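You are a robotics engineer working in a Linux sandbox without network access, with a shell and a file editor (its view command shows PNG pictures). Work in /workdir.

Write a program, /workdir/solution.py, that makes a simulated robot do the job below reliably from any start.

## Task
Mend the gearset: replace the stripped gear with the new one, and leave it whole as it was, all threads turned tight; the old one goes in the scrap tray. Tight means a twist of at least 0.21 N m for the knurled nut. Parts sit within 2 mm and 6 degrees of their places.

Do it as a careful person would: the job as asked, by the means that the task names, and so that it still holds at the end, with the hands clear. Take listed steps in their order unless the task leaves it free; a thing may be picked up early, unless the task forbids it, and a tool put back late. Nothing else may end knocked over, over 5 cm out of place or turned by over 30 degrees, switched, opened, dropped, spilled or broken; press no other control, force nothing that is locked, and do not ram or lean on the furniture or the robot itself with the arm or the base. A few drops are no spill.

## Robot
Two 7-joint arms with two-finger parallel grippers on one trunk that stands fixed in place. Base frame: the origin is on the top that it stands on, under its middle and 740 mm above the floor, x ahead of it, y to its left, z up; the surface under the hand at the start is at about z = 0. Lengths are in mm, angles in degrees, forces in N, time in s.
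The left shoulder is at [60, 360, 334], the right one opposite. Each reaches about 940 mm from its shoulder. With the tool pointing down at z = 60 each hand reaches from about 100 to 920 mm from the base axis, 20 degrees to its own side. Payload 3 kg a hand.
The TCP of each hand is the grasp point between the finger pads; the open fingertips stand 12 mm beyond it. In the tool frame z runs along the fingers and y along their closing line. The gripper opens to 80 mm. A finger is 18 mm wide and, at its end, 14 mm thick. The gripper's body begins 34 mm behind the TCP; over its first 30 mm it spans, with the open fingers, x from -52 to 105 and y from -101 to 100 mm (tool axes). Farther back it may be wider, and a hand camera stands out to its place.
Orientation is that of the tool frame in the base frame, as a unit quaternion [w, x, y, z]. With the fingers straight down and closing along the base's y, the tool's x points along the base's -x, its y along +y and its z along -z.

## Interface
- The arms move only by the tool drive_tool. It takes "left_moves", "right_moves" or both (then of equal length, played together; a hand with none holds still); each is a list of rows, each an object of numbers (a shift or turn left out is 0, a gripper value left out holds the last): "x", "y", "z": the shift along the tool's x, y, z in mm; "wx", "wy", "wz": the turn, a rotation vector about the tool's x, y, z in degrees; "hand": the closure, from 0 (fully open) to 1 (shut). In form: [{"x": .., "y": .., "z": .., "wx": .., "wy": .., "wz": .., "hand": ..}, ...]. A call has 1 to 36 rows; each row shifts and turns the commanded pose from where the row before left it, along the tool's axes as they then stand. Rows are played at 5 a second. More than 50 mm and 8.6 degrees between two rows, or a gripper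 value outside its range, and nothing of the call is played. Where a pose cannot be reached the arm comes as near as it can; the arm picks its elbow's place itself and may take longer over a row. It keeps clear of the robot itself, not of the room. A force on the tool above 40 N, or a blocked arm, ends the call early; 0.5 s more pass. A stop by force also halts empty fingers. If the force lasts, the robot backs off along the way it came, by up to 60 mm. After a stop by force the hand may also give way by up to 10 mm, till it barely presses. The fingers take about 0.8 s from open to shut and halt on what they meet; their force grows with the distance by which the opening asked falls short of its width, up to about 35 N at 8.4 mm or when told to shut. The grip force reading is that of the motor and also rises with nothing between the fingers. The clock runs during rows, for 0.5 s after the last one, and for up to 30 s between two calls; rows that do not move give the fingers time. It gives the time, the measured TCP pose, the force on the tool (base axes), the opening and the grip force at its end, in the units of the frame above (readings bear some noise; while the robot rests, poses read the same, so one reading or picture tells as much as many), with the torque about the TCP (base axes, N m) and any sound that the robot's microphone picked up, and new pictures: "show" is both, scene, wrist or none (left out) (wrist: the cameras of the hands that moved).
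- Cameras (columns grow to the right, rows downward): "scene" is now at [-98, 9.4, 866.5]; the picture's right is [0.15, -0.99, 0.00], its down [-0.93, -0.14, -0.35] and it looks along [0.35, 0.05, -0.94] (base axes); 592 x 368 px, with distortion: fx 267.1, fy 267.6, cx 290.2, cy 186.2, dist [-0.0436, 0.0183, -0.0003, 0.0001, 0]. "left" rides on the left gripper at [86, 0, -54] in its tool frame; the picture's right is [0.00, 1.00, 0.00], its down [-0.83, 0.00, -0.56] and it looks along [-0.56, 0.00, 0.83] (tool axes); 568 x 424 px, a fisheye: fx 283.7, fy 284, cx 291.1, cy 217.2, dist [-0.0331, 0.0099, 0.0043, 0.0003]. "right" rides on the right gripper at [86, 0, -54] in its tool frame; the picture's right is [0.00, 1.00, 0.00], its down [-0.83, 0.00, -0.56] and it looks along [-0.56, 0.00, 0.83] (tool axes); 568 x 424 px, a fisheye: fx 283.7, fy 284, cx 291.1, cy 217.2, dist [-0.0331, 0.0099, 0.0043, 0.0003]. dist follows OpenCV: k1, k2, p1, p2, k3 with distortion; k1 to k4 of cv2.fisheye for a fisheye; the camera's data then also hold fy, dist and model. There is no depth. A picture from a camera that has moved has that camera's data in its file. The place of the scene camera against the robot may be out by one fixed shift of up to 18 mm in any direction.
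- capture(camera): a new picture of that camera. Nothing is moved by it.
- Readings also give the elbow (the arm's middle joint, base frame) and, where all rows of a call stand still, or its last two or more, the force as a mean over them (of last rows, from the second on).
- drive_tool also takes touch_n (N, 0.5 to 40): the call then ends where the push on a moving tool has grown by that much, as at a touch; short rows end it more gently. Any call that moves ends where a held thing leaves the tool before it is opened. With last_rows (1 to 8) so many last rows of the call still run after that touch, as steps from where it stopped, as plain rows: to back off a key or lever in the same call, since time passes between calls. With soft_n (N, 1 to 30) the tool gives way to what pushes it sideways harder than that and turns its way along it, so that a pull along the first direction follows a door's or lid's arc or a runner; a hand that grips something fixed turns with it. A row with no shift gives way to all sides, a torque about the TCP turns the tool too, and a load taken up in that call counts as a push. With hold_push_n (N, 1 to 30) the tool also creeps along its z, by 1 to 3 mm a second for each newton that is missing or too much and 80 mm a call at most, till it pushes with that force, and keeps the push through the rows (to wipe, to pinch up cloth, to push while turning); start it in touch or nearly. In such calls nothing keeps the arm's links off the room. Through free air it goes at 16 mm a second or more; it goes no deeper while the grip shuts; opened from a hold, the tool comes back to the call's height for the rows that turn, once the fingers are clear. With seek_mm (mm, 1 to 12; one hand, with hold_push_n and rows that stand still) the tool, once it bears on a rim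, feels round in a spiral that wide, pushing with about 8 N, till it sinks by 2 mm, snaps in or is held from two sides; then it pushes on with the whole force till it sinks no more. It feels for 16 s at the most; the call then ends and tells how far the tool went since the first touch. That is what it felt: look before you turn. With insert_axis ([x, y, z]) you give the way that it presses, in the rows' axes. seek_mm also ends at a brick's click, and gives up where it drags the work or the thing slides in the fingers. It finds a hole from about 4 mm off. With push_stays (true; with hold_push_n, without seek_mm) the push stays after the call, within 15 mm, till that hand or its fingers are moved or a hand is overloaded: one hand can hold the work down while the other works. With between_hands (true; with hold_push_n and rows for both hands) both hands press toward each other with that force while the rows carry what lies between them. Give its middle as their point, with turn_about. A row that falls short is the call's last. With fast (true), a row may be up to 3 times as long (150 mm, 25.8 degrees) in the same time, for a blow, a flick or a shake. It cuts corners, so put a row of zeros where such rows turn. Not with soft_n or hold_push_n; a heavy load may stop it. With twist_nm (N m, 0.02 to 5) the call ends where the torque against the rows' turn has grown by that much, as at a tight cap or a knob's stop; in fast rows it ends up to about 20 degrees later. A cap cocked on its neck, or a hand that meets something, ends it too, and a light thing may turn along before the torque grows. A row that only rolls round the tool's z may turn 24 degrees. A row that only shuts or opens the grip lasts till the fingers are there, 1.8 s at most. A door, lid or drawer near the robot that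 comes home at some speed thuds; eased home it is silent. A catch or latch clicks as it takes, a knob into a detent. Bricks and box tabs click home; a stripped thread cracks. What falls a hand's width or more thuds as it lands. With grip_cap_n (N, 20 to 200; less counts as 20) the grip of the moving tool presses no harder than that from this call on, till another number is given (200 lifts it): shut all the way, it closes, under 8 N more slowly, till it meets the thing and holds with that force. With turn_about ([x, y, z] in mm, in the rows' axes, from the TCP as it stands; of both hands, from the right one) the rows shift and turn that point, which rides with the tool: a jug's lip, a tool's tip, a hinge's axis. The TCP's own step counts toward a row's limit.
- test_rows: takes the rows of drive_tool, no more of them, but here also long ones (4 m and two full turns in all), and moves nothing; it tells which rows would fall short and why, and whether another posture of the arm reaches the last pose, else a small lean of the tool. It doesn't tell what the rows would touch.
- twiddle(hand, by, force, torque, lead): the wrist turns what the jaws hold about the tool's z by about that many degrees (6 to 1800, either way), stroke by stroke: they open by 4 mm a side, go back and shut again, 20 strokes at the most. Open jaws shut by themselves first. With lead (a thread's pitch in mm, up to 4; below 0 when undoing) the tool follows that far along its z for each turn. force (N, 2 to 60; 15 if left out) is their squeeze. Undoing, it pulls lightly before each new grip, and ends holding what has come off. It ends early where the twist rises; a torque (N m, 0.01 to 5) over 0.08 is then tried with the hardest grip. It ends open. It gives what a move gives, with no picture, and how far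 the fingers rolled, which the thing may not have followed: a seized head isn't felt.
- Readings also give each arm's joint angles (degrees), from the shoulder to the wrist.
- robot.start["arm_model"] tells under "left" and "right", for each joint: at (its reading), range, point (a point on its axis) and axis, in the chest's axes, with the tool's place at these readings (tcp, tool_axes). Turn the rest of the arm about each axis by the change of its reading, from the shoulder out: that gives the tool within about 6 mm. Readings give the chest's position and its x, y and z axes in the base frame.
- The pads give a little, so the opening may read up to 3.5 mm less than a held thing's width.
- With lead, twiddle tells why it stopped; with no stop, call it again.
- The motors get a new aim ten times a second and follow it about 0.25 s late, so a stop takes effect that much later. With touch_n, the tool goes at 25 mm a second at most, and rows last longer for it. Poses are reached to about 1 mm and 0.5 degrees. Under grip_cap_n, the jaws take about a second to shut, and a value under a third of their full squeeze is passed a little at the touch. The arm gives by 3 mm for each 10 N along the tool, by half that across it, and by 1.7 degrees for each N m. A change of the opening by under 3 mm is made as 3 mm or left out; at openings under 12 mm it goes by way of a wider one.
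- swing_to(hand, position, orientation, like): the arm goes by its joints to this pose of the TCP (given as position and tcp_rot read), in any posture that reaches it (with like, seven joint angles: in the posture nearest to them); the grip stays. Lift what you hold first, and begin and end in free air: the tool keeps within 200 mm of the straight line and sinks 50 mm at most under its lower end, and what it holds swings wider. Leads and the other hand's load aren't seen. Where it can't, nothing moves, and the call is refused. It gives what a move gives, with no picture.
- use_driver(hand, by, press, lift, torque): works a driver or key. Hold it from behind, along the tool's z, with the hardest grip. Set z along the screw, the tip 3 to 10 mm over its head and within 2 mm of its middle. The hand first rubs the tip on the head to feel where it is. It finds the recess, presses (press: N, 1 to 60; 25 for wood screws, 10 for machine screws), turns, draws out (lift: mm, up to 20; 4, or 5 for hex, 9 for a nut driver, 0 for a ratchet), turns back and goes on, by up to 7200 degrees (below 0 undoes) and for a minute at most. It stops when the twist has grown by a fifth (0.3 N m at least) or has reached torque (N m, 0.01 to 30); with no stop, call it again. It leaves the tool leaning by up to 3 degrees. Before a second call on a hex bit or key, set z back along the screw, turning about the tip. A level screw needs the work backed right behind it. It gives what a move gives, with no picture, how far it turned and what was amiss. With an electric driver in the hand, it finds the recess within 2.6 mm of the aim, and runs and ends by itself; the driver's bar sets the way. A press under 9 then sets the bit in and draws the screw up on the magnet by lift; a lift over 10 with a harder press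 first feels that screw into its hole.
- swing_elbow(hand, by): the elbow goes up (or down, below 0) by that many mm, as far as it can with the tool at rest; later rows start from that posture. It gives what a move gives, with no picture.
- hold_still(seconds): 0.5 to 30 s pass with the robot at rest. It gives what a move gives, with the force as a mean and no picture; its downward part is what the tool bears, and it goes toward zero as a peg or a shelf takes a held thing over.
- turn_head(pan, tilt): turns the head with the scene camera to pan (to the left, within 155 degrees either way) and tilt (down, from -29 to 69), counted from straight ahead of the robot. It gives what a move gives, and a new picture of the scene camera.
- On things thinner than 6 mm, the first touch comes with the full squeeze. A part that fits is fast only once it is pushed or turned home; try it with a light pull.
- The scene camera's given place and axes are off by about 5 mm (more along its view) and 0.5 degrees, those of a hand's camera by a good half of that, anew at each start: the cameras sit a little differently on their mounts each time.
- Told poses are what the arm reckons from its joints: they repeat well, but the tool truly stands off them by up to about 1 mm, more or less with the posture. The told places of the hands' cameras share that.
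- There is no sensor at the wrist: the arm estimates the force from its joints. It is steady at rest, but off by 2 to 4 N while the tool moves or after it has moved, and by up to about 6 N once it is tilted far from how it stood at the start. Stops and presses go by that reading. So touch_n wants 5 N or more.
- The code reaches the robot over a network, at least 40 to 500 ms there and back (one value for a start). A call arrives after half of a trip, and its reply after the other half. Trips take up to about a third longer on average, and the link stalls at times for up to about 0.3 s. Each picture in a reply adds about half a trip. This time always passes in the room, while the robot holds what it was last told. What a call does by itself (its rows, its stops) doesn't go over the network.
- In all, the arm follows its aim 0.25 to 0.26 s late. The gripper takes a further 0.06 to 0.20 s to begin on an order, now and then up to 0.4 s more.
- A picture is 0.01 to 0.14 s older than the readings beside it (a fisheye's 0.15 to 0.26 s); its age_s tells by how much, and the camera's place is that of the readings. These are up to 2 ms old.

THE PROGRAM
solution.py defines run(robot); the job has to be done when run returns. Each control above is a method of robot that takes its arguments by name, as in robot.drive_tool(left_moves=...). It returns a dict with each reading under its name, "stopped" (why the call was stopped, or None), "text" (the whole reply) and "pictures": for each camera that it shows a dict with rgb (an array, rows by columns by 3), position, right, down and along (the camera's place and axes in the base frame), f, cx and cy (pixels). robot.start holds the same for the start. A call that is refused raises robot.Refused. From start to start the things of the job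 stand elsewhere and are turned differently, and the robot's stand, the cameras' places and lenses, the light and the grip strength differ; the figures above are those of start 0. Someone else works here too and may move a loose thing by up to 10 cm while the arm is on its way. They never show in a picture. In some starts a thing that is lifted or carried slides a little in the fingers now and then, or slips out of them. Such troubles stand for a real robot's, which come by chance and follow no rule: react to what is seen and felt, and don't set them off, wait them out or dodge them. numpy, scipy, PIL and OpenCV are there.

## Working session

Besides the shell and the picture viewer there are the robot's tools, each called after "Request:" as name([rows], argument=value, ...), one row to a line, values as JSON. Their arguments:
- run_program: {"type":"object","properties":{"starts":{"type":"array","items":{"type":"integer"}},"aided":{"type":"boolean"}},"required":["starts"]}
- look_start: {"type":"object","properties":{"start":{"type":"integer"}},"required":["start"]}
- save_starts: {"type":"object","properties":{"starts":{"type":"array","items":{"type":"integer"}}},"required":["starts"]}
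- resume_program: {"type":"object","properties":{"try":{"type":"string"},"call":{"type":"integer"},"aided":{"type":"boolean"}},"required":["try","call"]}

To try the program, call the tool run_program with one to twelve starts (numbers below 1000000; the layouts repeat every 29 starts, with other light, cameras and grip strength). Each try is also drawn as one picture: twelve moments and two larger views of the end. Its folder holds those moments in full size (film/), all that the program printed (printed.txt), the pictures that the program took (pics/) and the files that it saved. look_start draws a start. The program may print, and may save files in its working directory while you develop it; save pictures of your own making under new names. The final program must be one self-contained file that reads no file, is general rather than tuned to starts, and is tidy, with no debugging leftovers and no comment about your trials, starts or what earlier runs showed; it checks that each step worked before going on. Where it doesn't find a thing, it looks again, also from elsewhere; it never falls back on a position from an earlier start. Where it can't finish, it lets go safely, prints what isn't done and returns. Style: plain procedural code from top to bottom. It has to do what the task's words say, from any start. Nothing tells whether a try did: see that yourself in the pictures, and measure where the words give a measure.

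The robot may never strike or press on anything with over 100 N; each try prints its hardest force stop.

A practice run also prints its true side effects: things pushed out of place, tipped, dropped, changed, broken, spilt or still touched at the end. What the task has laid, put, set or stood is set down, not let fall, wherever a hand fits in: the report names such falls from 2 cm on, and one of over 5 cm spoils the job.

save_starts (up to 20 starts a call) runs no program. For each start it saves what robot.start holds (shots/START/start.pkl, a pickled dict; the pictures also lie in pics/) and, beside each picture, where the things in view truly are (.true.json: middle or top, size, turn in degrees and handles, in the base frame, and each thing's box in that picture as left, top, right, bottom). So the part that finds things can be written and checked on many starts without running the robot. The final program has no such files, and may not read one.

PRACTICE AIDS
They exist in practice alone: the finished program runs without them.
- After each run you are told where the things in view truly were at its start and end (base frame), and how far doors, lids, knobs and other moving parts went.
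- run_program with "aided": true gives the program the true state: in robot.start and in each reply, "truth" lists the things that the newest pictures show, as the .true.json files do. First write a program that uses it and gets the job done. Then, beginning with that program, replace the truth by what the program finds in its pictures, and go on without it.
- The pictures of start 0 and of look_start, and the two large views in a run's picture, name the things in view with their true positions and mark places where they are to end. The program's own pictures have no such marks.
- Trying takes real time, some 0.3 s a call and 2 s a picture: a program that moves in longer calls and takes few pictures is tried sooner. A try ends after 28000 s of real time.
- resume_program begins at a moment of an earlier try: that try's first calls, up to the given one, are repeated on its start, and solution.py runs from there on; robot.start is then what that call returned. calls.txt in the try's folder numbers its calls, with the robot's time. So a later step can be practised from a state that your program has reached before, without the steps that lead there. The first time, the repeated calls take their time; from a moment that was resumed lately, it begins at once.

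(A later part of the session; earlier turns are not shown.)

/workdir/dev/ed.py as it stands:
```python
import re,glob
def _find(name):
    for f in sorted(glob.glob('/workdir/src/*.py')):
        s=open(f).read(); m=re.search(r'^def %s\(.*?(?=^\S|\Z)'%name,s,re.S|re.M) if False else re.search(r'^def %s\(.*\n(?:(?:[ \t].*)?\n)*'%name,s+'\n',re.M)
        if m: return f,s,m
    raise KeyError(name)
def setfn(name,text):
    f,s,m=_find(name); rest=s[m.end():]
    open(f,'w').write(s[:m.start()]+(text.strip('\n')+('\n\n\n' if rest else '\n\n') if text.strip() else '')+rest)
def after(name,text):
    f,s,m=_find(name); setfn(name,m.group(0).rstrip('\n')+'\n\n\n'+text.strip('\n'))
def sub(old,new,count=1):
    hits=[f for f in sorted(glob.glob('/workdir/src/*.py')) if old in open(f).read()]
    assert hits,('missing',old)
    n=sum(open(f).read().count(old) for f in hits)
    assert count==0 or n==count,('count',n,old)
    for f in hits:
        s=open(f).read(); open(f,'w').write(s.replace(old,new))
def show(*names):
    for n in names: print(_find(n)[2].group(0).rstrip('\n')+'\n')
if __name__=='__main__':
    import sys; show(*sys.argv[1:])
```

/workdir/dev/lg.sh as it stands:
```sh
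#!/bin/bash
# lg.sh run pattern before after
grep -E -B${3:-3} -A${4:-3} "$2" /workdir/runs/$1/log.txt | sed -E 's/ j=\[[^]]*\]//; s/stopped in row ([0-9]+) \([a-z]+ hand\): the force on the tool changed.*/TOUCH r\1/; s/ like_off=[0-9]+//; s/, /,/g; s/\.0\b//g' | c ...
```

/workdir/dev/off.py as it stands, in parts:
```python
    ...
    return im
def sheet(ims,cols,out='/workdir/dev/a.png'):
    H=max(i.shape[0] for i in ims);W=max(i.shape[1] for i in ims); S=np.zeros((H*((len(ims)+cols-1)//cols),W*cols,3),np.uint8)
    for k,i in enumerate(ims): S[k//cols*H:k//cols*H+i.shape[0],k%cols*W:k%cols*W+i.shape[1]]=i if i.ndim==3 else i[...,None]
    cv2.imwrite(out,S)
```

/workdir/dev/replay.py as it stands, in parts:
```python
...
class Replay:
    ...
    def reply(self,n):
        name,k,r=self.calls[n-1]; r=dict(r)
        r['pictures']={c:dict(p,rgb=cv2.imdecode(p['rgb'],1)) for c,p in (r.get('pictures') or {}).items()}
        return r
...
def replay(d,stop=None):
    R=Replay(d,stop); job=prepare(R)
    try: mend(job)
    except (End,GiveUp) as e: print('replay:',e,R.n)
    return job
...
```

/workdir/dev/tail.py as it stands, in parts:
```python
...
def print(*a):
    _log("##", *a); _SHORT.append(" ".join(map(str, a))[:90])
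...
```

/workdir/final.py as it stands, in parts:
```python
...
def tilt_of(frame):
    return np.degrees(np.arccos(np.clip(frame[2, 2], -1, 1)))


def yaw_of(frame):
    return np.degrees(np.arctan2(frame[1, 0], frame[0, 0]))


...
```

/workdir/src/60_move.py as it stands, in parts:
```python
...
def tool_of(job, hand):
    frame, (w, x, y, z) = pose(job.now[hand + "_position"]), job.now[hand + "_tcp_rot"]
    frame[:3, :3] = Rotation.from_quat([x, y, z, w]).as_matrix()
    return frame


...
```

View /workdir/runs/022_start108/film.png

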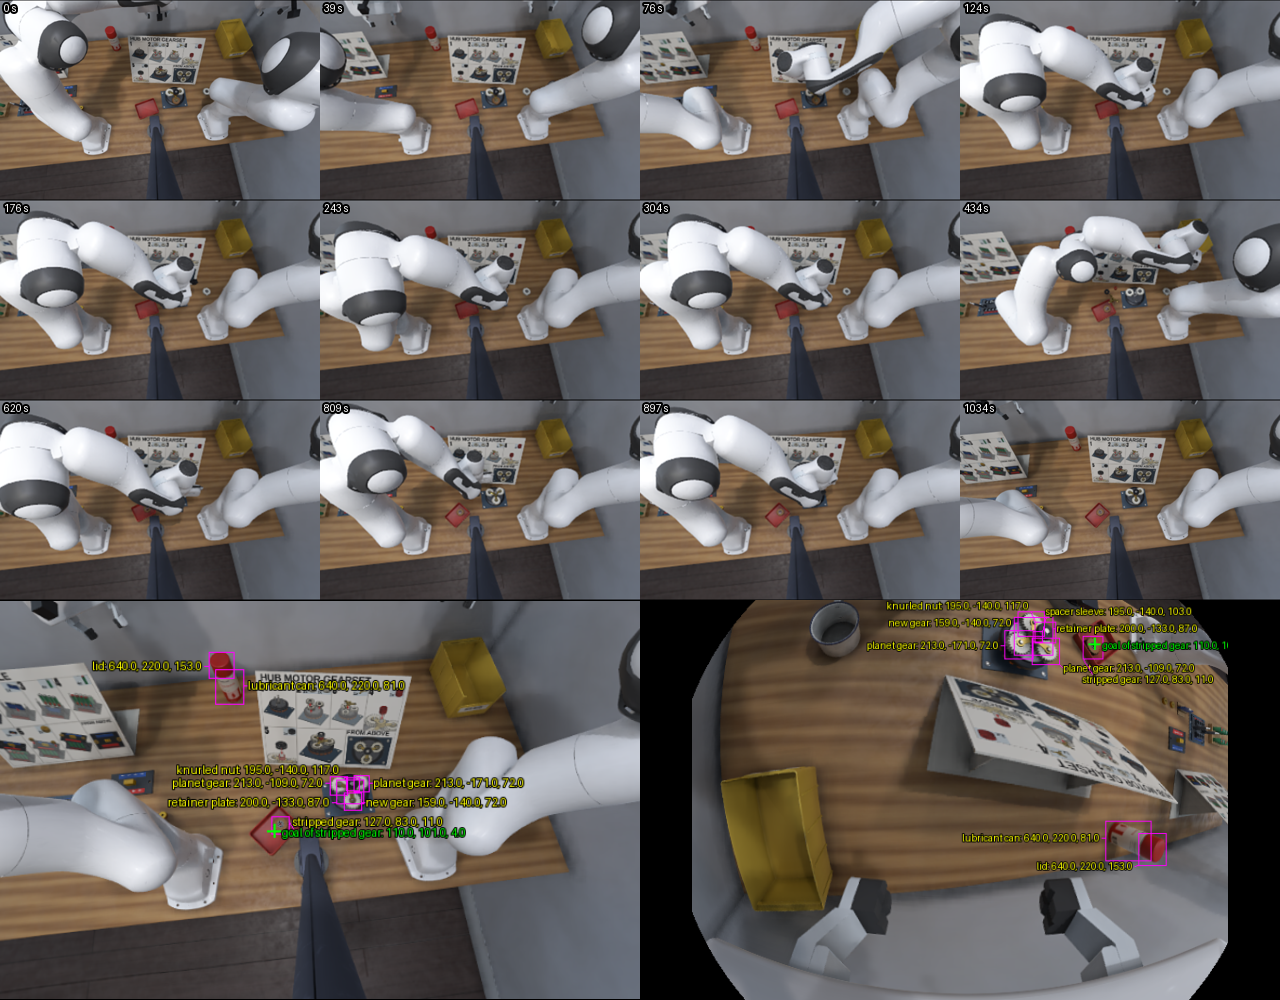

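```bash
cd /workdir && grep -n "show.*wrist" runs/022_start108/log.txt | sed -E 's/ j=\[[^]]*\]//' | cut -c1-90 | sed -n '14,40p'; dev/lg.sh 022_start108 "slipped" 8 40 150 | grep -v best_fit | head -40; cat dev/replay.py | head -50
```

```text
53:45 drive l t=105 p=[201.4, -147.4, 171.5] w=79.9 F=[-0.0, 0.0, -1.0] {'show': 'wrist'} 
60:49 drive l t=119 p=[195.2, -140.4, 154.9] w=50.9 F=[1.0, -0.0, -1.0] {'show': 'wrist'} 
163:150 drive l t=292 p=[259.6, 30.3, 73.2] w=49.7 F=[0.0, 0.0, -2.0] {'show': 'wrist'} 
170:155 drive l t=299 p=[194.8, -140.1, 153.4] w=38.7 F=[0.0, 0.0, -0.0] {'show': 'wrist'}
185:168 drive l t=321 p=[279.5, -29.6, 73.9] w=37.6 F=[-0.0, 0.0, -1.0] {'show': 'wrist'} 
191:172 drive l t=326 p=[195.8, -140.0, 157.4] w=44.6 F=[0.0, -0.0, -1.0] {'show': 'wrist'
207:182 drive l t=354 p=[168.2, -58.5, 109.9] w=79.6 F=[-0.0, 1.0, -1.0] {'show': 'wrist'}
212:186 drive l t=361 p=[196.1, -30.6, 110.0] w=79.6 F=[0.0, -0.0, -2.0] {'show': 'wrist'}
251:191 drive l t=396 p=[159.5, -140.2, 155.3] w=69.7 F=[0.0, -0.0, -1.0] {'show': 'wrist'
262:200 drive l t=411 p=[144.6, 41.3, 117.3] w=50.9 F=[1.0, 0.0, 0.0] {'show': 'wrist'} 
269:206 drive l t=423 p=[142.7, 41.3, 116.8] w=68.9 F=[1.0, 1.0, -1.0] {'show': 'wrist'} 
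285:222 drive l t=441 p=[216.1, -359.6, 75.3] w=68.9 F=[2.0, 1.0, -2.0] {'show': 'wrist'} 
306:241 drive l t=472 p=[400.6, 231.1, 75.7] w=68.6 F=[0.0, 0.0, -2.0] {'show': 'wrist'} 
314:246 drive l t=482 p=[400.7, 231.1, 73.3] w=68.6 F=[1.0, -0.0, -1.0] {'show': 'wrist'} 
326:256 drive l t=522 p=[158.8, -140.2, 155.3] w=50.8 F=[-0.0, 1.0, -1.0] {'show': 'wrist'
346:273 drive l t=591 p=[419.9, 230.1, 73.9] w=68.8 F=[0.0, 0.0, -2.0] {'show': 'wrist'} 
353:277 drive l t=598 p=[419.9, 230.2, 73.8] w=68.8 F=[-0.0, 1.0, -2.0] {'show': 'wrist'} 
364:286 drive l t=621 p=[159.9, -140.1, 155.5] w=50.0 F=[0.0, -1.0, -0.0] {'show': 'wrist'
373:292 drive l t=634 p=[159.6, -140.1, 164.2] w=68.0 F=[1.0, 1.0, 0.0] {'show': 'wrist'} 
391:303 drive l t=658 p=[192.4, 64.1, 113.5] w=79.9 F=[0.0, 0.0, 0.0] {'show': 'wrist'} 
396:307 drive l t=667 p=[220.4, 17.5, 150.9] w=79.9 F=[-0.0, 1.0, -0.0] {'show': 'wrist'} 
426:311 drive l t=687 p=[179.2, 37.9, 79.7] w=76.0 F=[-0.0, -0.0, -0.0] {'show': 'wrist'} 
438:320 drive l t=710 p=[339.6, 60.4, 279.6] w=58.0 F=[2.0, -1.0, -3.0] {'show': 'wrist'} 
454:335 drive r t=747 p=[400.0, 230.1, 77.9] w=45.4 F=[1.0, 0.0, 0.0] {'show': 'wrist'} 
463:341 drive l t=760 p=[400.0, 229.6, 76.7] w=45.0 F=[0.0, 0.0, -0.0] {'show': 'wrist'} 
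475:351 drive l t=779 p=[196.0, -139.7, 158.1] w=26.6 F=[0.0, 0.0, -1.0] {'show': 'wrist'}
483:357 drive l t=792 p=[195.7, -140.2, 156.9] w=44.6 F=[-0.0, 1.0, 0.0] {'show': 'wrist'}
173 drive l t=330 p=[195.8,-140,157.3] w=44.6 F=[-0,1,-1]  
174 drive l t=333 p=[195.8,-139.3,122] w=44.6 F=[1,0,-1] {'touch_n': 15} 
175 drive l t=334 p=[195.4,-139.9,96.9] w=44.6 F=[-1,0,-0] {'touch_n': 10} 
176 drive l t=336 p=[195.6,-139.8,96.8] w=27.4 F=[-1,0,-0]  
177 drive l t=338 p=[195.5,-139.5,157.3] w=27.4 F=[0,1,-3]  
   > rank left 14400->812 cost 90 at [420,230,17]
178 swing l t=349 p=[196.3,-58.6,157.5] w=0 F=[0,1,-1]  stopped (left hand): the held thing left the tool; the commanded pose is now the measured one
## Setback: the retainer slipped from the fingers
   > rank left 108->244 cost 1 at [168,-59,110]
   > rank right 108->199 cost 41 at [198,-57,116]
179 drive l t=352 p=[196.2,-58.6,157.3] w=79.6 F=[0,1,-1]  
180 swing l t=353 p=[168.2,-58.6,109.8] w=79.6 F=[-0,1,-1]  
182 drive l t=354 p=[168.2,-58.5,109.9] w=79.6 F=[-0,1,-1] {'show': 'wrist'} 
   > rank left 108->244 cost 2 at [196,-31,110]
   > rank right 108->199 cost 42 at [197,-56,116]
183 drive l t=356 p=[168.3,-58.5,109.9] w=79.6 F=[-0,1,-1]  
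184 swing l t=359 p=[196.2,-30.5,110] w=79.6 F=[0,-0,-2]  
186 drive l t=361 p=[196.1,-30.6,110] w=79.6 F=[0,-0,-2] {'show': 'wrist'} 
exec(open('/workdir/dev/off.py').read())
class End(Exception): pass
class Replay:
    class Refused(Exception): pass
    def __init__(self,d,stop=None):
        rec=pickle.load(open(f'/workdir/runs/{d}/rec.pkl','rb')); self.start=rec['start']; self.calls=rec['calls']; self.n=0; self.stop=stop
    def reply(self,n):
        name,k,r=self.calls[n-1]; r=dict(r)
        r['pictures']={c:dict(p,rgb=cv2.imdecode(p['rgb'],1)) for c,p in (r.get('pictures') or {}).items()}
        return r
    def __getattr__(self,name):
        def call(**k):
            if self.n>=len(self.calls) or self.n==self.stop: raise End('end')
            nm,kk,r=self.calls[self.n]; self.n+=1
            if nm!=name: raise End(f'diverged at {self.n}: {nm} vs {name}')
            if isinstance(r,tuple): raise self.Refused(*r)
            return self.reply(self.n)
        return call
def replay(d,stop=None):
    R=Replay(d,stop); job=prepare(R)
    try: mend(job)
    except (End,GiveUp) as e: print('replay:',e,R.n)
    return job
def hmap(h,sc=1.5):
    im=cv2.applyColorMap((np.sqrt(np.clip(h,0,400)/400)*255).astype(np.uint8),cv2.COLORMAP_TURBO)[::-1,::-1]
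    return cv2.resize(im,None,fx=sc,fy=sc,interpolation=cv2.INTER_NEAREST)
```

```bash
cd /workdir && python - <<'E'
exec(open('dev/replay.py').read())
R=Replay('022_start108')
ims=[R.reply(n)['pictures']['left']['rgb'] for n in (186,206,292,303,307,311)]
im=np.vstack([np.hstack(ims[:3]),np.hstack(ims[3:])])
cv2.imwrite('dev/a.png',cv2.resize(im[...,::-1],None,fx=.8,fy=.8,interpolation=cv2.INTER_AREA))
E
```

```text
(no output)
```

View /workdir/dev/a.png

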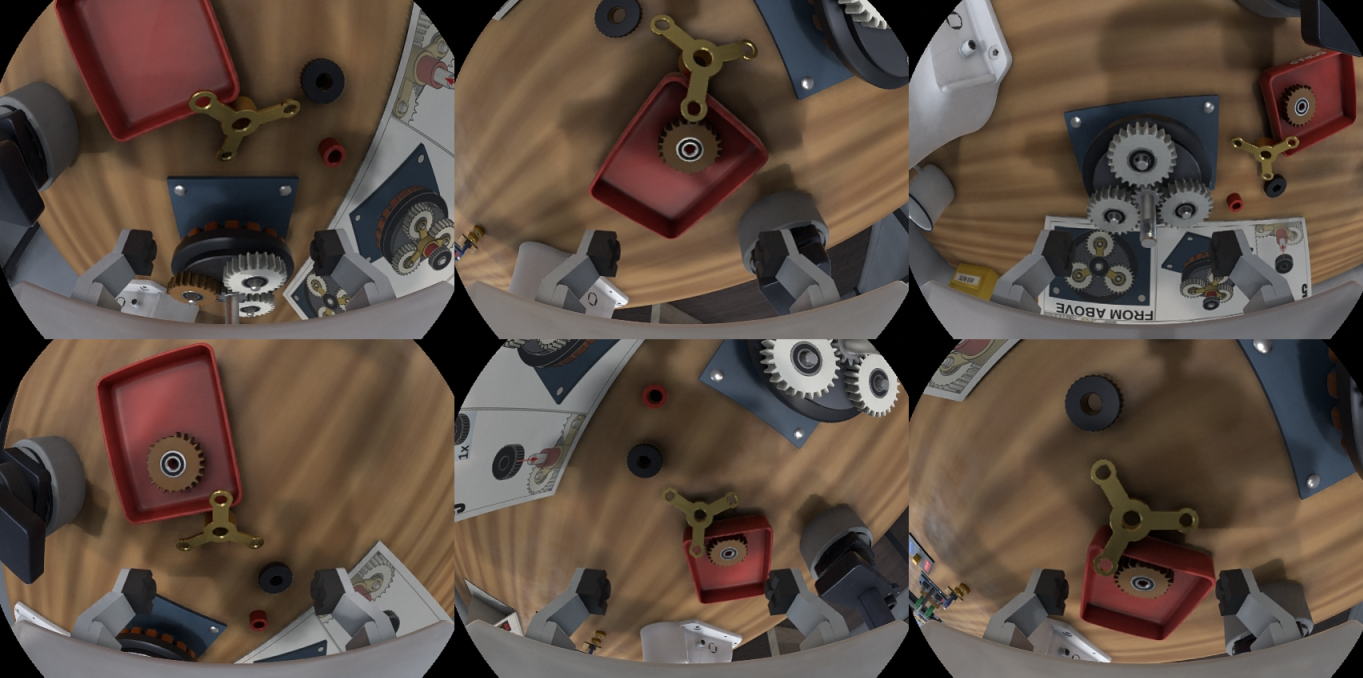

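```bash
cd /workdir && sed -n '318,345p' runs/022_start108/log.txt | sed -E 's/stopped in row ([0-9]+) \([a-z]+ hand\): the force on the tool changed.*/TOUCH r\1/; s/, /,/g; s/\.0\b//g' | cut -c1-230; python - <<'E'
exec(open('dev/replay.py').read())
from scipy.spatial.transform import Rotation as Ro
for d,ns in (('022_start108',(256,258,259,286,289)),):
    R=Replay(d)
    for n in ns:
        r=R.reply(n); t=tool_of(SimpleNamespace(now=r),'left'); print(d,n,t[:3,3].round(1),round(yaw_of(t),1),round(tilt_of(t),1))
E
grep -n "seek_mm" runs/0{16,17,19,20,21,22}_*/log.txt | sed -E 's/ j=\[[^]]*\]//' | cut -c1-150
```

```text
248 drive l t=486 p=[400.2,231.2,37.6] w=68.6 F=[-0,-0,-0] j=[19,14,0,160,0,5,-128] {'touch_n': 15} 
249 drive l t=488 p=[400.4,230.8,12.8] w=68.6 F=[-1,0,-0] j=[19,20,0,158,-1,1,-128] {'touch_n': 10} 
250 drive l t=489 p=[400.4,230.7,12.8] w=50.8 F=[-0,0,1] j=[19,20,0,158,-1,1,-128]  
251 drive l t=491 p=[400.5,231.1,72.6] w=50.8 F=[-0,0,-1] j=[18,6,2,161,0,11,-128]  
   > rank left 24->15 cost 6 at [159,-140,78] j=[79,10,-0,135,-0,35,72]
252 swing l t=514 p=[400.3,311.8,183.4] w=50.8 F=[1,-1,-2] j=[11,-20,-4,165,-2,34,-140] like_off=2  
253 swing l t=519 p=[288.4,-10.3,154.9] w=50.8 F=[1,0,-2] j=[52,0,6,150,0,30,51] like_off=15  
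254 swing l t=521 p=[158.5,-140.2,155.3] w=50.8 F=[-0,0,-1] j=[77,9,1,135,-1,34,72] like_off=2  
256 drive l t=522 p=[158.8,-140.2,155.3] w=50.8 F=[-0,1,-1] j=[77,9,1,135,-1,34,72] {'show': 'wrist'} 
   > measure_hold new gear m=0.41 [-0.1,0.3,13.2] axis [-0.2,0.1] world [159,-139.9,142.1] yaw 165.4 tilt 0.2 true None
   > register [195.6,-139.9,-0.4] yaw 0.2 tilt 0 m=0.71
   > tooth_phase -0.1
257 drive l t=523 p=[159.7,-140.3,155.3] w=50.8 F=[-1,0,-1] j=[77,9,1,135,-1,34,72]  
258 drive l t=526 p=[159.8,-139.8,104.7] w=50.8 F=[-0,-1,-2] j=[76,16,1,135,-1,27,72] {'touch_n': 10} 
259 drive l t=530 p=[159.9,-140.2,80.6] w=50.8 F=[1,0,-0] j=[76,20,1,135,-2,24,73] {'touch_n': 8} TOUCH r14
260 drive l t=534 p=[159.4,-140,79.7] w=50.8 F=[2,-0,-1] j=[78,20,0,135,-4,23,75] {'hold_push_n': 10,'seek_mm': 3,'insert_axis': [0.005987347379135674,-0.00038395814856180674,0.9999820019617861]} stopped in row 3 (left hand): it s
261 drive l t=540 p=[159.9,-140,79.4] w=50.8 F=[-1,5,10] j=[78,20,0,136,-5,22,76] {'hold_push_n': 10} 
262 drive l t=557 p=[159.8,-140.2,80.8] w=50.8 F=[-1,4,11] j=[75,20,3,134,-3,26,72] {'hold_push_n': 10,'seek_mm': 3,'insert_axis': [0.04304122835596259,0.015266504234366223,0.9989566489643441]} 
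263 drive l t=562 p=[160.1,-140.2,80.8] w=50.8 F=[-1,6,11] j=[75,20,3,134,-3,25,72] {'hold_push_n': 10} 
264 drive l t=565 p=[159.9,-140.3,149.9] w=50.8 F=[0,0,-2] j=[74,11,4,134,-1,35,70]  
   > rank left 14400->820 cost 92 at [420,230,14] j=[20,8,0,159,-0,13,50]
265 swing l t=577 p=[290,-10.5,149.8] w=50.8 F=[-0,0,-2] j=[60,1,-2,148,-1,31,49] like_off=1  
266 swing l t=579 p=[419.9,229.4,273.8] w=50.8 F=[-1,-1,-2] j=[19,-24,0,153,0,51,49] like_off=1  
267 swing l t=581 p=[419.7,229.9,73.5] w=50.8 F=[1,-1,-1] j=[18,8,1,158,0,13,50] like_off=2  
269 drive l t=584 p=[420.3,230,27.2] w=50.8 F=[1,-0,-2] j=[18,18,0,156,-1,5,50] {'touch_n': 10} 
270 drive l t=587 p=[420.6,230.1,12.7] w=50.8 F=[0,1,-0] j=[19,21,0,155,-1,3,50] {'touch_n': 6} TOUCH r9
271 drive l t=588 p=[420.5,230.1,12.6] w=68.8 F=[0,1,0] j=[19,21,0,155,-1,3,50]  
272 drive l t=590 p=[419.8,230.1,74] w=68.8 F=[0,0,-2] j=[18,8,1,158,0,13,50]  
022_start108 256 [ 158.8 -140.2  155.3] 172.7 179.7
022_start108 258 [ 159.8 -139.8  104.7] 172.7 179.7
022_start108 259 [ 159.9 -140.2   80.6] 172.7 179.7
022_start108 286 [ 159.9 -140.1  155.5] 172.7 179.6
022_start108 289 [ 159.8 -140.5   87.9] 173.2 179.7
runs/016_start0/log.txt:294:249 drive r t=437 p=[208.6, 59.7, 80.0] w=50.5 F=[-2.0, -0.0, -0.0] in=[-0.0, 0.0, 5.0]/1 {'hold_push_n': 10, 'seek_mm': 3
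runs/016_start0/log.txt:324:271 drive r t=479 p=[244.2, 60.0, 95.6] w=26.6 F=[-1.0, -1.0, 2.0] in=[8.0, -2.0, 9.0]/0 {'hold_push_n': 10, 'seek_mm': 3,
runs/016_start0/log.txt:351:291 drive r t=512 p=[244.3, 60.3, 109.5] w=19.4 F=[-1.0, -0.0, 1.0] in=[-1.0, -0.0, 6.0]/1 {'hold_push_n': 10, 'seek_mm': 
runs/016_start11/log.txt:270:227 drive l t=467 p=[245.2, -39.3, 97.3] w=27.2 F=[1.0, -2.0, 3.0] in=[9.0, -2.0, 11.0]/0 {'hold_push_n': 10, 'seek_mm': 
runs/016_start2/log.txt:275:235 drive l t=439 p=[209.0, -90.6, 80.0] w=50.4 F=[0.0, -0.0, 1.0] in=[0.0, -1.0, 8.0]/0 {'hold_push_n': 10, 'seek_mm': 3,
runs/016_start2/log.txt:306:258 drive l t=485 p=[245.3, -89.9, 96.0] w=27.3 F=[1.0, -1.0, 1.0] in=[-8.0, -5.0, 9.0]/0 {'hold_push_n': 10, 'seek_mm': 3
runs/016_start4/log.txt:280:240 drive r t=427 p=[159.2, 60.3, 80.0] w=50.8 F=[-1.0, 2.0, -0.0] in=[0.0, -0.0, 6.0]/2 {'hold_push_n': 10, 'seek_mm': 3,
runs/016_start5/log.txt:272:229 drive l t=377 p=[245.3, -40.2, 95.9] w=27.4 F=[-1.0, -0.0, 2.0] in=[-9.0, -0.0, 9.0]/0 {'hold_push_n': 10, 'seek_mm': 
runs/016_start8/log.txt:286:243 drive l t=450 p=[245.2, -40.2, 95.5] w=27.4 F=[-1.0, -0.0, 1.0] in=[8.0, 5.0, 9.0]/0 {'hold_push_n': 10, 'seek_mm': 3,
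runs/017_start1/log.txt:285:242 drive l t=447 p=[195.0, -39.7, 96.6] w=26.5 F=[2.0, -1.0, 0.0] in=[9.0, 2.0, 10.0]/1 {'hold_push_n': 10, 'seek_mm': 3,
runs/017_start10/log.txt:256:221 drive l t=391 p=[207.0, -40.4, 92.2] w=50.8 F=[0.0, 1.0, 2.0] in=[-1.0, 0.0, 9.0]/7 {'hold_push_n': 10, 'seek_mm': 3,
runs/017_start10/log.txt:258:223 drive l t=403 p=[207.9, -40.1, 80.5] w=50.8 F=[-0.0, -1.0, 2.0] in=[-1.0, 0.0, 9.0]/3 {'hold_push_n': 10, 'seek_mm': 
runs/017_start10/log.txt:293:250 drive l t=439 p=[245.1, -40.2, 96.4] w=26.6 F=[0.0, -0.0, 0.0] in=[9.0, 3.0, 10.0]/0 {'hold_push_n': 10, 'seek_mm': 3
runs/017_start14/log.txt:251:216 drive r t=382 p=[208.3, 10.0, 78.2] w=50.5 F=[0.0, -3.0, 5.0] in=[-0.0, 0.0, 6.0]/0 {'hold_push_n': 10, 'seek_mm': 3,
runs/017_start15/log.txt:257:222 drive l t=445 p=[208.2, 60.0, 79.3] w=50.4 F=[-12.0, 5.0, 7.0] in=[-1.0, 0.0, 6.0]/2 {'hold_push_n': 10, 'seek_mm': 3
runs/017_start15/log.txt:317:267 drive r t=532 p=[245.2, 60.9, 107.9] w=20.2 F=[-0.0, -2.0, 1.0] in=[1.0, 0.0, 5.0]/0 {'hold_push_n': 10, 'seek_mm': 3
runs/017_start15/log.txt:371:308 drive r t=615 p=[244.7, 59.7, 133.1] w=32.5 F=[1.0, 1.0, 3.0] in=[0.0, -0.0, 5.0]/0 {'hold_push_n': 10, 'seek_mm': 3,
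runs/017_start16/log.txt:273:233 drive l t=472 p=[208.0, -39.7, 77.8] w=50.5 F=[-0.0, -1.0, -0.0] in=[1.0, 0.0, 6.0]/0 {'hold_push_n': 10, 'seek_mm': 
runs/017_start16/log.txt:300:252 drive l t=517 p=[243.8, -39.9, 95.7] w=27.3 F=[1.0, -2.0, -1.0] in=[-8.0, 0.0, 9.0]/0 {'hold_push_n': 10, 'seek_mm': 
runs/017_start17/log.txt:287:247 drive l t=436 p=[158.6, 10.0, 78.1] w=50.5 F=[1.0, -1.0, 7.0] in=[0.0, 0.0, 6.0]/0 {'hold_push_n': 10, 'seek_mm': 3, 
runs/017_start17/log.txt:343:282 drive r t=500 p=[195.3, 10.3, 96.8] w=26.7 F=[-1.0, -0.0, 1.0] in=[9.0, -3.0, 10.0]/0 {'hold_push_n': 10, 'seek_mm': 
runs/017_start18/log.txt:258:223 drive l t=448 p=[208.3, 9.6, 80.4] w=50.6 F=[0.0, 0.0, 0.0] in=[-1.0, 0.0, 6.0]/1 {'hold_push_n': 10, 'seek_mm': 3, '
runs/017_start18/log.txt:260:225 drive l t=460 p=[208.6, 9.6, 80.1] w=50.6 F=[-4.0, 7.0, 11.0] in=[-0.0, 0.0, 6.0]/1 {'hold_push_n': 10, 'seek_mm': 3,
runs/017_start20/log.txt:264:229 drive l t=443 p=[208.4, 9.8, 89.9] w=50.9 F=[-2.0, 0.0, 2.0] in=[1.0, 0.0, 7.0]/6 {'hold_push_n': 10, 'seek_mm': 3, '
runs/017_start20/log.txt:266:231 drive l t=454 p=[209.3, 9.6, 87.6] w=50.9 F=[-2.0, -1.0, 1.0] in=[0.0, 0.0, 6.0]/5 {'hold_push_n': 10, 'seek_mm': 3, 
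runs/017_start20/log.txt:305:262 drive r t=517 p=[208.7, 9.6, 79.9] w=50.6 F=[0.0, 1.0, -1.0] in=[-0.0, 0.0, 6.0]/2 {'hold_push_n': 10, 'seek_mm': 3, 
runs/017_start20/log.txt:334:283 drive r t=560 p=[245.9, 9.9, 96.7] w=27.4 F=[-2.0, 0.0, 2.0] in=[10.0, 0.0, 10.0]/0 {'hold_push_n': 10, 'seek_mm': 3,
runs/017_start21/log.txt:339:298 drive l t=497 p=[157.7, -140.2, 78.1] w=50.6 F=[-1.0, 0.0, -0.0] in=[0.0, -0.0, 6.0]/0 {'hold_push_n': 10, 'seek_mm':
runs/017_start21/log.txt:415:344 drive l t=589 p=[194.0, -140.1, 96.1] w=27.4 F=[-2.0, -1.0, -1.0] in=[-7.0, 4.0, 9.0]/0 {'hold_push_n': 10, 'seek_mm'
runs/017_start6/log.txt:260:225 drive l t=389 p=[208.2, -39.7, 79.9] w=50.4 F=[-0.0, -1.0, -1.0] in=[-1.0, -0.0, 6.0]/1 {'hold_push_n': 10, 'seek_mm':
runs/017_start6/log.txt:262:227 drive l t=411 p=[207.9, -40.1, 80.2] w=50.4 F=[5.0, 7.0, 7.0] in=[-0.0, 0.0, 6.0]/1 {'hold_push_n': 10, 'seek_mm': 3, 
runs/019_start12/log.txt:277:238 drive l t=400 p=[209.5, -139.8, 79.9] w=50.4 F=[0.0, 2.0, 2.0] in=[1.0, -0.0, 6.0]/1 {'hold_push_n': 10, 'seek_mm': 3
runs/019_start12/log.txt:306:259 drive l t=439 p=[245.8, -139.4, 95.9] w=27.3 F=[-1.0, 0.0, 1.0] in=[0.0, -10.0, 9.0]/0 {'hold_push_n': 10, 'seek_mm':
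runs/019_start22/log.txt:305:255 drive l t=469 p=[207.4, -39.6, 77.6] w=50.5 F=[2.0, -0.0, 0.0] in=[2.0, 0.0, 6.0]/0 {'hold_push_n': 10, 'seek_mm': 3,
runs/019_start22/log.txt:335:277 drive l t=513 p=[243.3, -40.8, 95.6] w=27.4 F=[1.0, 1.0, 0.0] in=[-6.0, -4.0, 9.0]/0 {'hold_push_n': 10, 'seek_mm': 3
runs/019_start24/log.txt:332:267 drive l t=483 p=[244.7, -39.7, 96.3] w=26.7 F=[0.0, 1.0, 0.0] in=[-2.0, 8.0, 9.0]/0 {'hold_push_n': 10, 'seek_mm': 3,
runs/019_start24/log.txt:360:288 drive l t=526 p=[244.7, -40.3, 107.8] w=20.2 F=[-0.0, -0.0, -2.0] in=[-0.0, 0.0, 5.0]/0 {'hold_push_n': 10, 'seek_mm'
runs/019_start26/log.txt:295:242 drive l t=434 p=[208.7, -139.7, 78.7] w=50.6 F=[-1.0, -1.0, 1.0] in=[0.0, 0.0, 7.0]/1 {'hold_push_n': 10, 'seek_mm': 
runs/019_start27/log.txt:255:220 drive l t=427 p=[208.5, -40.1, 87.3] w=50.8 F=[2.0, 0.0, 0.0] in=[0.0, -0.0, 5.0]/5 {'hold_push_n': 10, 'seek_mm': 3,
runs/019_start27/log.txt:314:264 drive l t=516 p=[245.9, -40.3, 107.8] w=20.3 F=[-1.0, 1.0, 1.0] in=[1.0, -1.0, 5.0]/0 {'hold_push_n': 10, 'seek_mm': 
runs/019_start28/log.txt:251:216 drive l t=404 p=[208.1, -39.8, 78.2] w=50.5 F=[-0.0, -1.0, -1.0] in=[1.0, 0.0, 6.0]/0 {'hold_push_n': 10, 'seek_mm': 
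runs/019_start35/log.txt:285:242 drive l t=414 p=[245.1, -40.3, 96.1] w=27.3 F=[0.0, -1.0, 0.0] in=[10.0, -0.0, 9.0]/0 {'hold_push_n': 10, 'seek_mm': 
runs/019_start44/log.txt:322:272 drive r t=473 p=[245.3, 60.0, 108.0] w=19.8 F=[0.0, -1.0, 2.0] in=[0.0, 0.0, 5.0]/0 {'hold_push_n': 10, 'seek_mm': 3,
runs/019_start44/log.txt:351:295 drive r t=511 p=[245.0, 60.0, 134.3] w=31.8 F=[-0.0, 1.0, 2.0] in=[0.0, -0.0, 6.0]/0 {'hold_push_n': 10, 'seek_mm': 3
runs/019_start44/log.txt:352:296 drive r t=514 p=[245.0, 60.0, 134.3] w=31.8 F=[0.0, 0.0, 2.0] in=[0.0, -0.0, 6.0]/0 {'hold_push_n': 10, 'seek_mm': 3,
runs/020_start13/log.txt:333:290 drive r t=527 p=[158.0, 10.4, 77.6] w=50.7 F=[-0.0, 2.0, -0.0] in=[1.0, 0.0, 6.0]/0 {'hold_push_n': 10, 'seek_mm': 3,
runs/020_start41/log.txt:278:239 drive l t=413 p=[209.1, -139.2, 80.0] w=50.6 F=[-2.0, -19.0, 2.0] in=[0.0, -1.0, 6.0]/1 {'hold_push_n': 10, 'seek_mm'
runs/020_start60/log.txt:274:234 drive l t=438 p=[208.1, -89.6, 77.5] w=50.8 F=[-1.0, 1.0, 2.0] in=[1.0, 0.0, 5.0]/0 {'hold_push_n': 10, 'seek_mm': 3,
runs/020_start60/log.txt:303:255 drive l t=477 p=[244.8, -89.4, 96.2] w=27.3 F=[-1.0, 1.0, 0.0] in=[-7.0, 5.0, 9.0]/0 {'hold_push_n': 10, 'seek_mm': 3
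runs/020_start60/log.txt:331:276 drive l t=516 p=[245.5, -90.4, 107.8] w=20.1 F=[-1.0, 1.0, 2.0] in=[-1.0, -0.0, 5.0]/0 {'hold_push_n': 10, 'seek_mm':
runs/020_start61/log.txt:252:217 drive l t=447 p=[207.4, -39.9, 89.7] w=50.7 F=[-1.0, -0.0, 0.0] in=[1.0, 0.0, 6.0]/6 {'hold_push_n': 10, 'seek_mm': 3
runs/020_start61/log.txt:254:219 drive l t=459 p=[208.4, -39.9, 78.0] w=50.7 F=[-0.0, 0.0, -1.0] in=[1.0, 0.0, 6.0]/3 {'hold_push_n': 10, 'seek_mm': 3
runs/020_start61/log.txt:310:260 drive l t=548 p=[243.8, -40.1, 107.3] w=19.6 F=[-2.0, 2.0, 3.0] in=[1.0, -0.0, 4.0]/0 {'hold_push_n': 10, 'seek_mm': 
runs/020_start62/log.txt:312:254 drive l t=479 p=[158.5, 60.2, 76.7] w=50.6 F=[0.0, 2.0, -1.0] in=[1.0, 0.0, 5.0]/0 {'hold_push_n': 10, 'seek_mm': 3, 
runs/020_start62/log.txt:342:276 drive r t=522 p=[196.2, 60.1, 95.6] w=27.3 F=[-2.0, 1.0, -1.0] in=[9.0, 5.0, 9.0]/0 {'hold_push_n': 10, 'seek_mm': 3,
runs/020_start62/log.txt:389:313 drive r t=584 p=[195.4, 59.9, 108.4] w=19.6 F=[1.0, -0.0, 0.0] in=[0.0, 0.0, 5.0]/2 {'hold_push_n': 10, 'seek_mm': 3,
runs/020_start63/log.txt:255:220 drive l t=385 p=[208.4, -40.1, 79.3] w=50.7 F=[-8.0, -3.0, 9.0] in=[-0.0, 0.0, 6.0]/2 {'hold_push_n': 10, 'seek_mm': 
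runs/020_start64/log.txt:254:219 drive l t=427 p=[208.3, -40.3, 78.3] w=50.4 F=[0.0, 1.0, -0.0] in=[-0.0, -0.0, 6.0]/0 {'hold_push_n': 10, 'seek_mm': 
runs/020_start64/log.txt:285:242 drive l t=481 p=[244.1, -40.3, 95.8] w=27.3 F=[0.0, 0.0, 0.0] in=[10.0, 0.0, 9.0]/0 {'hold_push_n': 10, 'seek_mm': 3,
runs/020_start65/log.txt:280:237 drive l t=404 p=[245.6, -40.3, 96.0] w=27.4 F=[-2.0, 0.0, 1.0] in=[10.0, 0.0, 9.0]/0 {'hold_push_n': 10, 'seek_mm': 3
runs/020_start65/log.txt:306:256 drive l t=438 p=[245.5, -39.6, 108.3] w=20.0 F=[-4.0, -1.0, 1.0] in=[0.0, -1.0, 5.0]/0 {'hold_push_n': 10, 'seek_mm':
runs/021_start3/log.txt:292:241 drive l t=483 p=[208.7, -40.1, 81.2] w=50.4 F=[1.0, 0.0, 0.0] in=[1.0, 0.0, 9.0]/0 {'hold_push_n': 10, 'seek_mm': 3, '
runs/021_start3/log.txt:294:243 drive l t=493 p=[209.5, -39.8, 80.9] w=50.4 F=[-2.0, 0.0, 2.0] in=[0.0, -0.0, 9.0]/0 {'hold_push_n': 10, 'seek_mm': 3,
runs/021_start5/log.txt:275:226 drive l t=399 p=[208.3, -40.3, 79.6] w=50.6 F=[7.0, 7.0, 9.0] in=[1.0, 0.0, 7.0]/1 {'hold_push_n': 10, 'seek_mm': 3, '
runs/021_start8/log.txt:558:416 drive l t=827 p=[207.9, -40.3, 79.2] w=50.7 F=[5.0, 4.0, 8.0] in=[-1.0, 0.0, 5.0]/1 {'hold_push_n': 10, 'seek_mm': 3, 
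runs/022_start102/log.txt:261:227 drive l t=419 p=[207.3, 59.9, 80.5] w=51.2 F=[5.0, 2.0, 3.0] {'hold_push_n': 10, 'seek_mm': 3, 'insert_axis': [-0.00
runs/022_start102/log.txt:263:229 drive l t=422 p=[207.4, 59.9, 80.5] w=51.2 F=[3.0, -2.0, -4.0] {'hold_push_n': 10, 'seek_mm': 3, 'insert_axis': [-0.
runs/022_start102/log.txt:382:331 drive r t=598 p=[244.0, 60.2, 107.9] w=20.1 F=[2.0, -1.0, -1.0] {'hold_push_n': 10, 'seek_mm': 3, 'insert_axis': [-0
runs/022_start104/log.txt:277:237 drive r t=454 p=[158.5, 9.8, 77.7] w=50.6 F=[-3.0, 0.0, -1.0] {'hold_push_n': 10, 'seek_mm': 3, 'insert_axis': [-0.0
runs/022_start105/log.txt:251:216 drive l t=425 p=[209.1, 9.8, 84.8] w=50.4 F=[0.0, -0.0, 0.0] {'hold_push_n': 10, 'seek_mm': 3, 'insert_axis': [-0.00
runs/022_start106/log.txt:286:218 drive l t=429 p=[208.1, -40.2, 89.2] w=50.9 F=[0.0, -1.0, 0.0] {'hold_push_n': 10, 'seek_mm': 3, 'insert_axis': [-0.
runs/022_start106/log.txt:288:220 drive l t=451 p=[208.2, -40.5, 88.5] w=50.9 F=[2.0, -0.0, 12.0] {'hold_push_n': 10, 'seek_mm': 3, 'insert_axis': [-0
runs/022_start106/log.txt:326:250 drive l t=512 p=[208.8, -40.2, 80.5] w=50.4 F=[2.0, -2.0, 0.0] {'hold_push_n': 10, 'seek_mm': 3, 'insert_axis': [0.0
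runs/022_start106/log.txt:328:252 drive l t=534 p=[209.0, -40.2, 80.9] w=50.4 F=[-3.0, -4.0, 6.0] {'hold_push_n': 10, 'seek_mm': 3, 'insert_axis': [0.
runs/022_start106/log.txt:358:274 drive l t=585 p=[244.6, -40.0, 103.9] w=27.1 F=[1.0, -1.0, 2.0] {'hold_push_n': 10, 'seek_mm': 3, 'insert_axis': [0.
runs/022_start108/log.txt:333:260 drive l t=534 p=[159.4, -140.0, 79.7] w=50.8 F=[2.0, -0.0, -1.0] {'hold_push_n': 10, 'seek_mm': 3, 'insert_axis': [0
runs/022_start108/log.txt:335:262 drive l t=557 p=[159.8, -140.2, 80.8] w=50.8 F=[-1.0, 4.0, 11.0] {'hold_push_n': 10, 'seek_mm': 3, 'insert_axis': [0
runs/022_start111/log.txt:254:219 drive l t=414 p=[208.7, -39.9, 89.4] w=50.7 F=[3.0, -4.0, 5.0] {'hold_push_n': 10, 'seek_mm': 3, 'insert_axis': [0.0
runs/022_start111/log.txt:256:221 drive l t=425 p=[208.7, -39.9, 88.7] w=50.7 F=[-1.0, -1.0, -1.0] {'hold_push_n': 10, 'seek_mm': 3, 'insert_axis': [0
runs/022_start111/log.txt:289:246 drive l t=474 p=[208.9, -39.7, 80.2] w=50.3 F=[-2.0, -0.0, -1.0] {'hold_push_n': 10, 'seek_mm': 3, 'insert_axis': [0
```

```bash
cd /workdir && f(){ sed -n "$2p" runs/$1/log.txt | sed -E 's/ j=\[[^]]*\]//; s/stopped in row ([0-9]+) \([a-z]+ hand\): the force on the tool changed.*/TOUCH r\1/; s/, /,/g; s/\.0\b//g; s/.insert_axis.: \[[^]]*\]//' | cut -c1-210; echo; }; f 022_start106 279,290; f 022_start111 247,258;  f 022_start111 282,291; f 020_start61 245,256; f 017_start20 257,268; python dev/ed.py teeth gearset_shape seat_of
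```

```text
214 drive l t=413 p=[207.8,-40,155] w=50.9 F=[-1,-1,-0] {'show': 'wrist'} 
   > measure_hold new gear m=0.17 [0.3,0.2,13.7] axis [0.2,-0.1] world [208.1,-40.2,141.3] yaw 28.7 tilt 0.1 true None
   > register [244.2,-40.3,-0.1] yaw -0.1 tilt 0 m=0.66
   > tooth_phase 0.2
215 drive l t=415 p=[207.9,-40.1,155.6] w=50.9 F=[-0,-1,-0]  
216 drive l t=418 p=[208.2,-40.4,105.9] w=50.9 F=[-1,-0,-0] {'touch_n': 10} 
217 drive l t=420 p=[207.9,-40.3,91.7] w=50.9 F=[0,-1,-0] {'touch_n': 8} TOUCH r10
218 drive l t=429 p=[208.1,-40.2,89.2] w=50.9 F=[0,-1,0] {'hold_push_n': 10,'seek_mm': 3,} stopped in row 3 (left hand): it sank and bears again,or is held from two sides; the commanded pose is now the measured
219 drive l t=434 p=[208,-40.3,88.6] w=50.9 F=[-3,3,9] {'hold_push_n': 10} 
220 drive l t=451 p=[208.2,-40.5,88.5] w=50.9 F=[2,-0,12] {'hold_push_n': 10,'seek_mm': 3,} 
221 drive l t=457 p=[207.8,-40.2,87] w=50.6 F=[-1,-2,11] {'hold_push_n': 10} 
222 drive l t=459 p=[207.2,-38.8,151.5] w=50.6 F=[-0,-2,-0]  

215 drive l t=390 p=[207.8,-40.1,156.1] w=50.7 F=[-2,-2,-2] {'show': 'wrist'} 
   > measure_hold new gear m=0.37 [-0.3,0.1,14.2] axis [0,-0] world [208.1,-40.1,141.9] yaw 72.9 tilt 0.2 true None
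   > register [244.6,-40,0] yaw -0.3 tilt 0 m=0.68
   > tooth_phase -0.5
216 drive l t=392 p=[207.8,-40.2,155.9] w=50.7 F=[-1,-2,-2]  
217 drive l t=394 p=[208.3,-39.7,106.9] w=50.7 F=[-1,-0,-2] {'touch_n': 10} 
218 drive l t=397 p=[208.7,-39.7,92.1] w=50.7 F=[-2,0,1] {'touch_n': 8} TOUCH r9
219 drive l t=414 p=[208.7,-39.9,89.4] w=50.7 F=[3,-4,5] {'hold_push_n': 10,'seek_mm': 3,} 
220 drive l t=419 p=[208.7,-39.7,88.6] w=50.7 F=[2,-5,9] {'hold_push_n': 10} 
221 drive l t=425 p=[208.7,-39.9,88.7] w=50.7 F=[-1,-1,-1] {'hold_push_n': 10,'seek_mm': 3,} stopped in row 3 (left hand): it sank and bears again,or is held from two sides; the commanded pose is now the measur
222 drive l t=430 p=[209.3,-39.8,87.7] w=50.7 F=[-1,4,9] {'hold_push_n': 10} 
223 drive l t=432 p=[208.8,-39.5,153.1] w=50.7 F=[-2,1,-1]  

242 drive l t=461 p=[208.3,-39.9,155.4] w=50.3 F=[-2,-1,0] {'show': 'wrist'} 
   > measure_hold new gear m=0.38 [-0.2,0.1,13.6] axis [-0.1,0.2] world [208.4,-39.7,141.8] yaw 89.9 tilt 0.2 true None
   > register [244.3,-40.1,0.1] yaw -0.3 tilt 0.1 m=0.67
   > tooth_phase -0.2
243 drive l t=462 p=[208.3,-40,155.3] w=50.3 F=[-1,0,0]  
244 drive l t=465 p=[208.4,-40.1,105.6] w=50.3 F=[-2,0,-0] {'touch_n': 10} 
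245 drive l t=468 p=[208.6,-40,80.6] w=50.3 F=[-2,1,1] {'touch_n': 8} TOUCH r14
246 drive l t=474 p=[208.9,-39.7,80.2] w=50.3 F=[-2,-0,-1] {'hold_push_n': 10,'seek_mm': 3,} stopped in row 3 (left hand): it sank and bears again,or is held from two sides; the commanded pose is now the measur
247 drive l t=475 p=[208.9,-39.7,80.2] w=68.2 F=[-1,1,-0]  
248 drive l t=478 p=[208.6,-40,155.5] w=68.2 F=[-1,1,-1]  

213 drive l t=435 p=[208.2,-41.2,154.6] w=50.7 F=[-1,0,-3] in=[1,-0,7]/0 {'show': 'wrist'} 
   > measure_hold new gear m=0.29 [1.2,0.1,13.8] axis [-1.7,-0.1] world [209.4,-41.2,140.8] yaw -75.1 tilt 1.7 true ([209,-41,148],83,0)
   > register [244.1,-40.7,-0.4] yaw -0.5 tilt 0.1 m=0.64
   > tooth_phase -0.2
214 drive l t=437 p=[207.3,-40.6,155.1] w=50.7 F=[-1,-0,-3] in=[1,-0,6]/2  
215 drive l t=440 p=[207.3,-40.3,106] w=50.7 F=[-1,1,-1] in=[1,-0,6]/2 {'touch_n': 10} 
216 drive l t=443 p=[207.4,-40.1,90.1] w=50.7 F=[-0,1,-0] in=[1,-0,6]/5 {'touch_n': 8} TOUCH r10
217 drive l t=447 p=[207.4,-39.9,89.7] w=50.7 F=[-1,-0,0] in=[1,0,6]/6 {'hold_push_n': 10,'seek_mm': 3,} stopped in row 3 (left hand): it sank and bears again,or is held from two sides; the commanded pose is no
218 drive l t=453 p=[208,-40.2,87.7] w=50.7 F=[1,4,6] in=[1,-0,6]/6 {'hold_push_n': 10} 
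219 drive l t=459 p=[208.4,-39.9,78] w=50.7 F=[-0,0,-1] in=[1,0,6]/3 {'hold_push_n': 10,'seek_mm': 3,} stopped in row 3 (left hand): it sank and bears again,or is held from two sides; the commanded pose is now 
220 drive l t=461 p=[208.3,-39.8,77.9] w=68.9 F=[-1,0,-2]  
221 drive l t=463 p=[207.8,-39.8,155.7] w=68.9 F=[-1,2,-2]  

225 drive l t=430 p=[208.7,9.5,155.5] w=50.9 F=[-2,-0,-2] in=[-0,1,6]/0 {'show': 'wrist'} 
   > measure_hold new gear m=0.10 [0.3,0,13.4] axis [-0.2,-0.1] world [208.5,9.5,142.1] yaw 60.4 tilt 0.3 true ([209,10,149],8,0)
   > register [244.7,9.3,0.1] yaw -0.1 tilt 0 m=0.62
   > tooth_phase 0.2
226 drive l t=432 p=[208.7,9.5,155.5] w=50.9 F=[-2,-0,-1] in=[-0,1,6]/0  
227 drive l t=434 p=[208.8,9.2,105.9] w=50.9 F=[-2,-0,-0] in=[-0,-0,6]/0 {'touch_n': 10} 
228 drive l t=437 p=[208.8,9.4,97.3] w=50.9 F=[-2,1,-1] in=[-0,1,6]/0 {'touch_n': 8} TOUCH r7
229 drive l t=443 p=[208.4,9.8,89.9] w=50.9 F=[-2,0,2] in=[1,0,7]/6 {'hold_push_n': 10,'seek_mm': 3,} stopped in row 3 (left hand): it sank and bears again,or is held from two sides; the commanded pose is now t
230 drive l t=449 p=[209.5,9.7,88.8] w=50.8 F=[1,3,9] in=[2,0,6]/7 {'hold_push_n': 10} 
231 drive l t=454 p=[209.3,9.6,87.6] w=50.9 F=[-2,-1,1] in=[0,0,6]/5 {'hold_push_n': 10,'seek_mm': 3,} stopped in row 3 (left hand): it sank and bears again,or is held from two sides; the commanded pose is now 
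232 drive l t=460 p=[211,9.4,84.3] w=50.8 F=[0,2,7] in=[2,0,5]/4 {'hold_push_n': 10} 
233 drive l t=462 p=[209.5,9.9,153.4] w=50.8 F=[-0,-1,-2] in=[3,1,5]/4  

def teeth(z):
    flanks = np.vstack([line((22.6, s * 1.3, z), (25.4, s * 0.95, z), 2) for s in (1, -1)])
    return np.vstack([moved_edges(spun(a), flanks) for a in range(0, 360, 15)])

def gearset_shape(job, without=None):
    """The motor with its two sound gears and the parts that are in their seats."""
    placed = [(SHAPES[MOTOR], pose())]
    placed += [(SHAPES[NEW], pose((*pin, 65), (0, 0, job.phase))) for k, pin in enumerate(PINS) if k != job.pin]
    placed += [(SHAPES[name], inverse(job.poses[MOTOR]) @ seat_of(job, name))
               for name in PARTS if name != without and is_seated(job, name)]
    return combined(placed)

def seat_of(job, name):
    """Where the part belongs in the gearset."""
    x, y = PINS[job.pin] if name in (OLD, NEW) else (0, 0)
    return job.poses[MOTOR] @ pose((x, y, PARTS[name]["seat"]))
```

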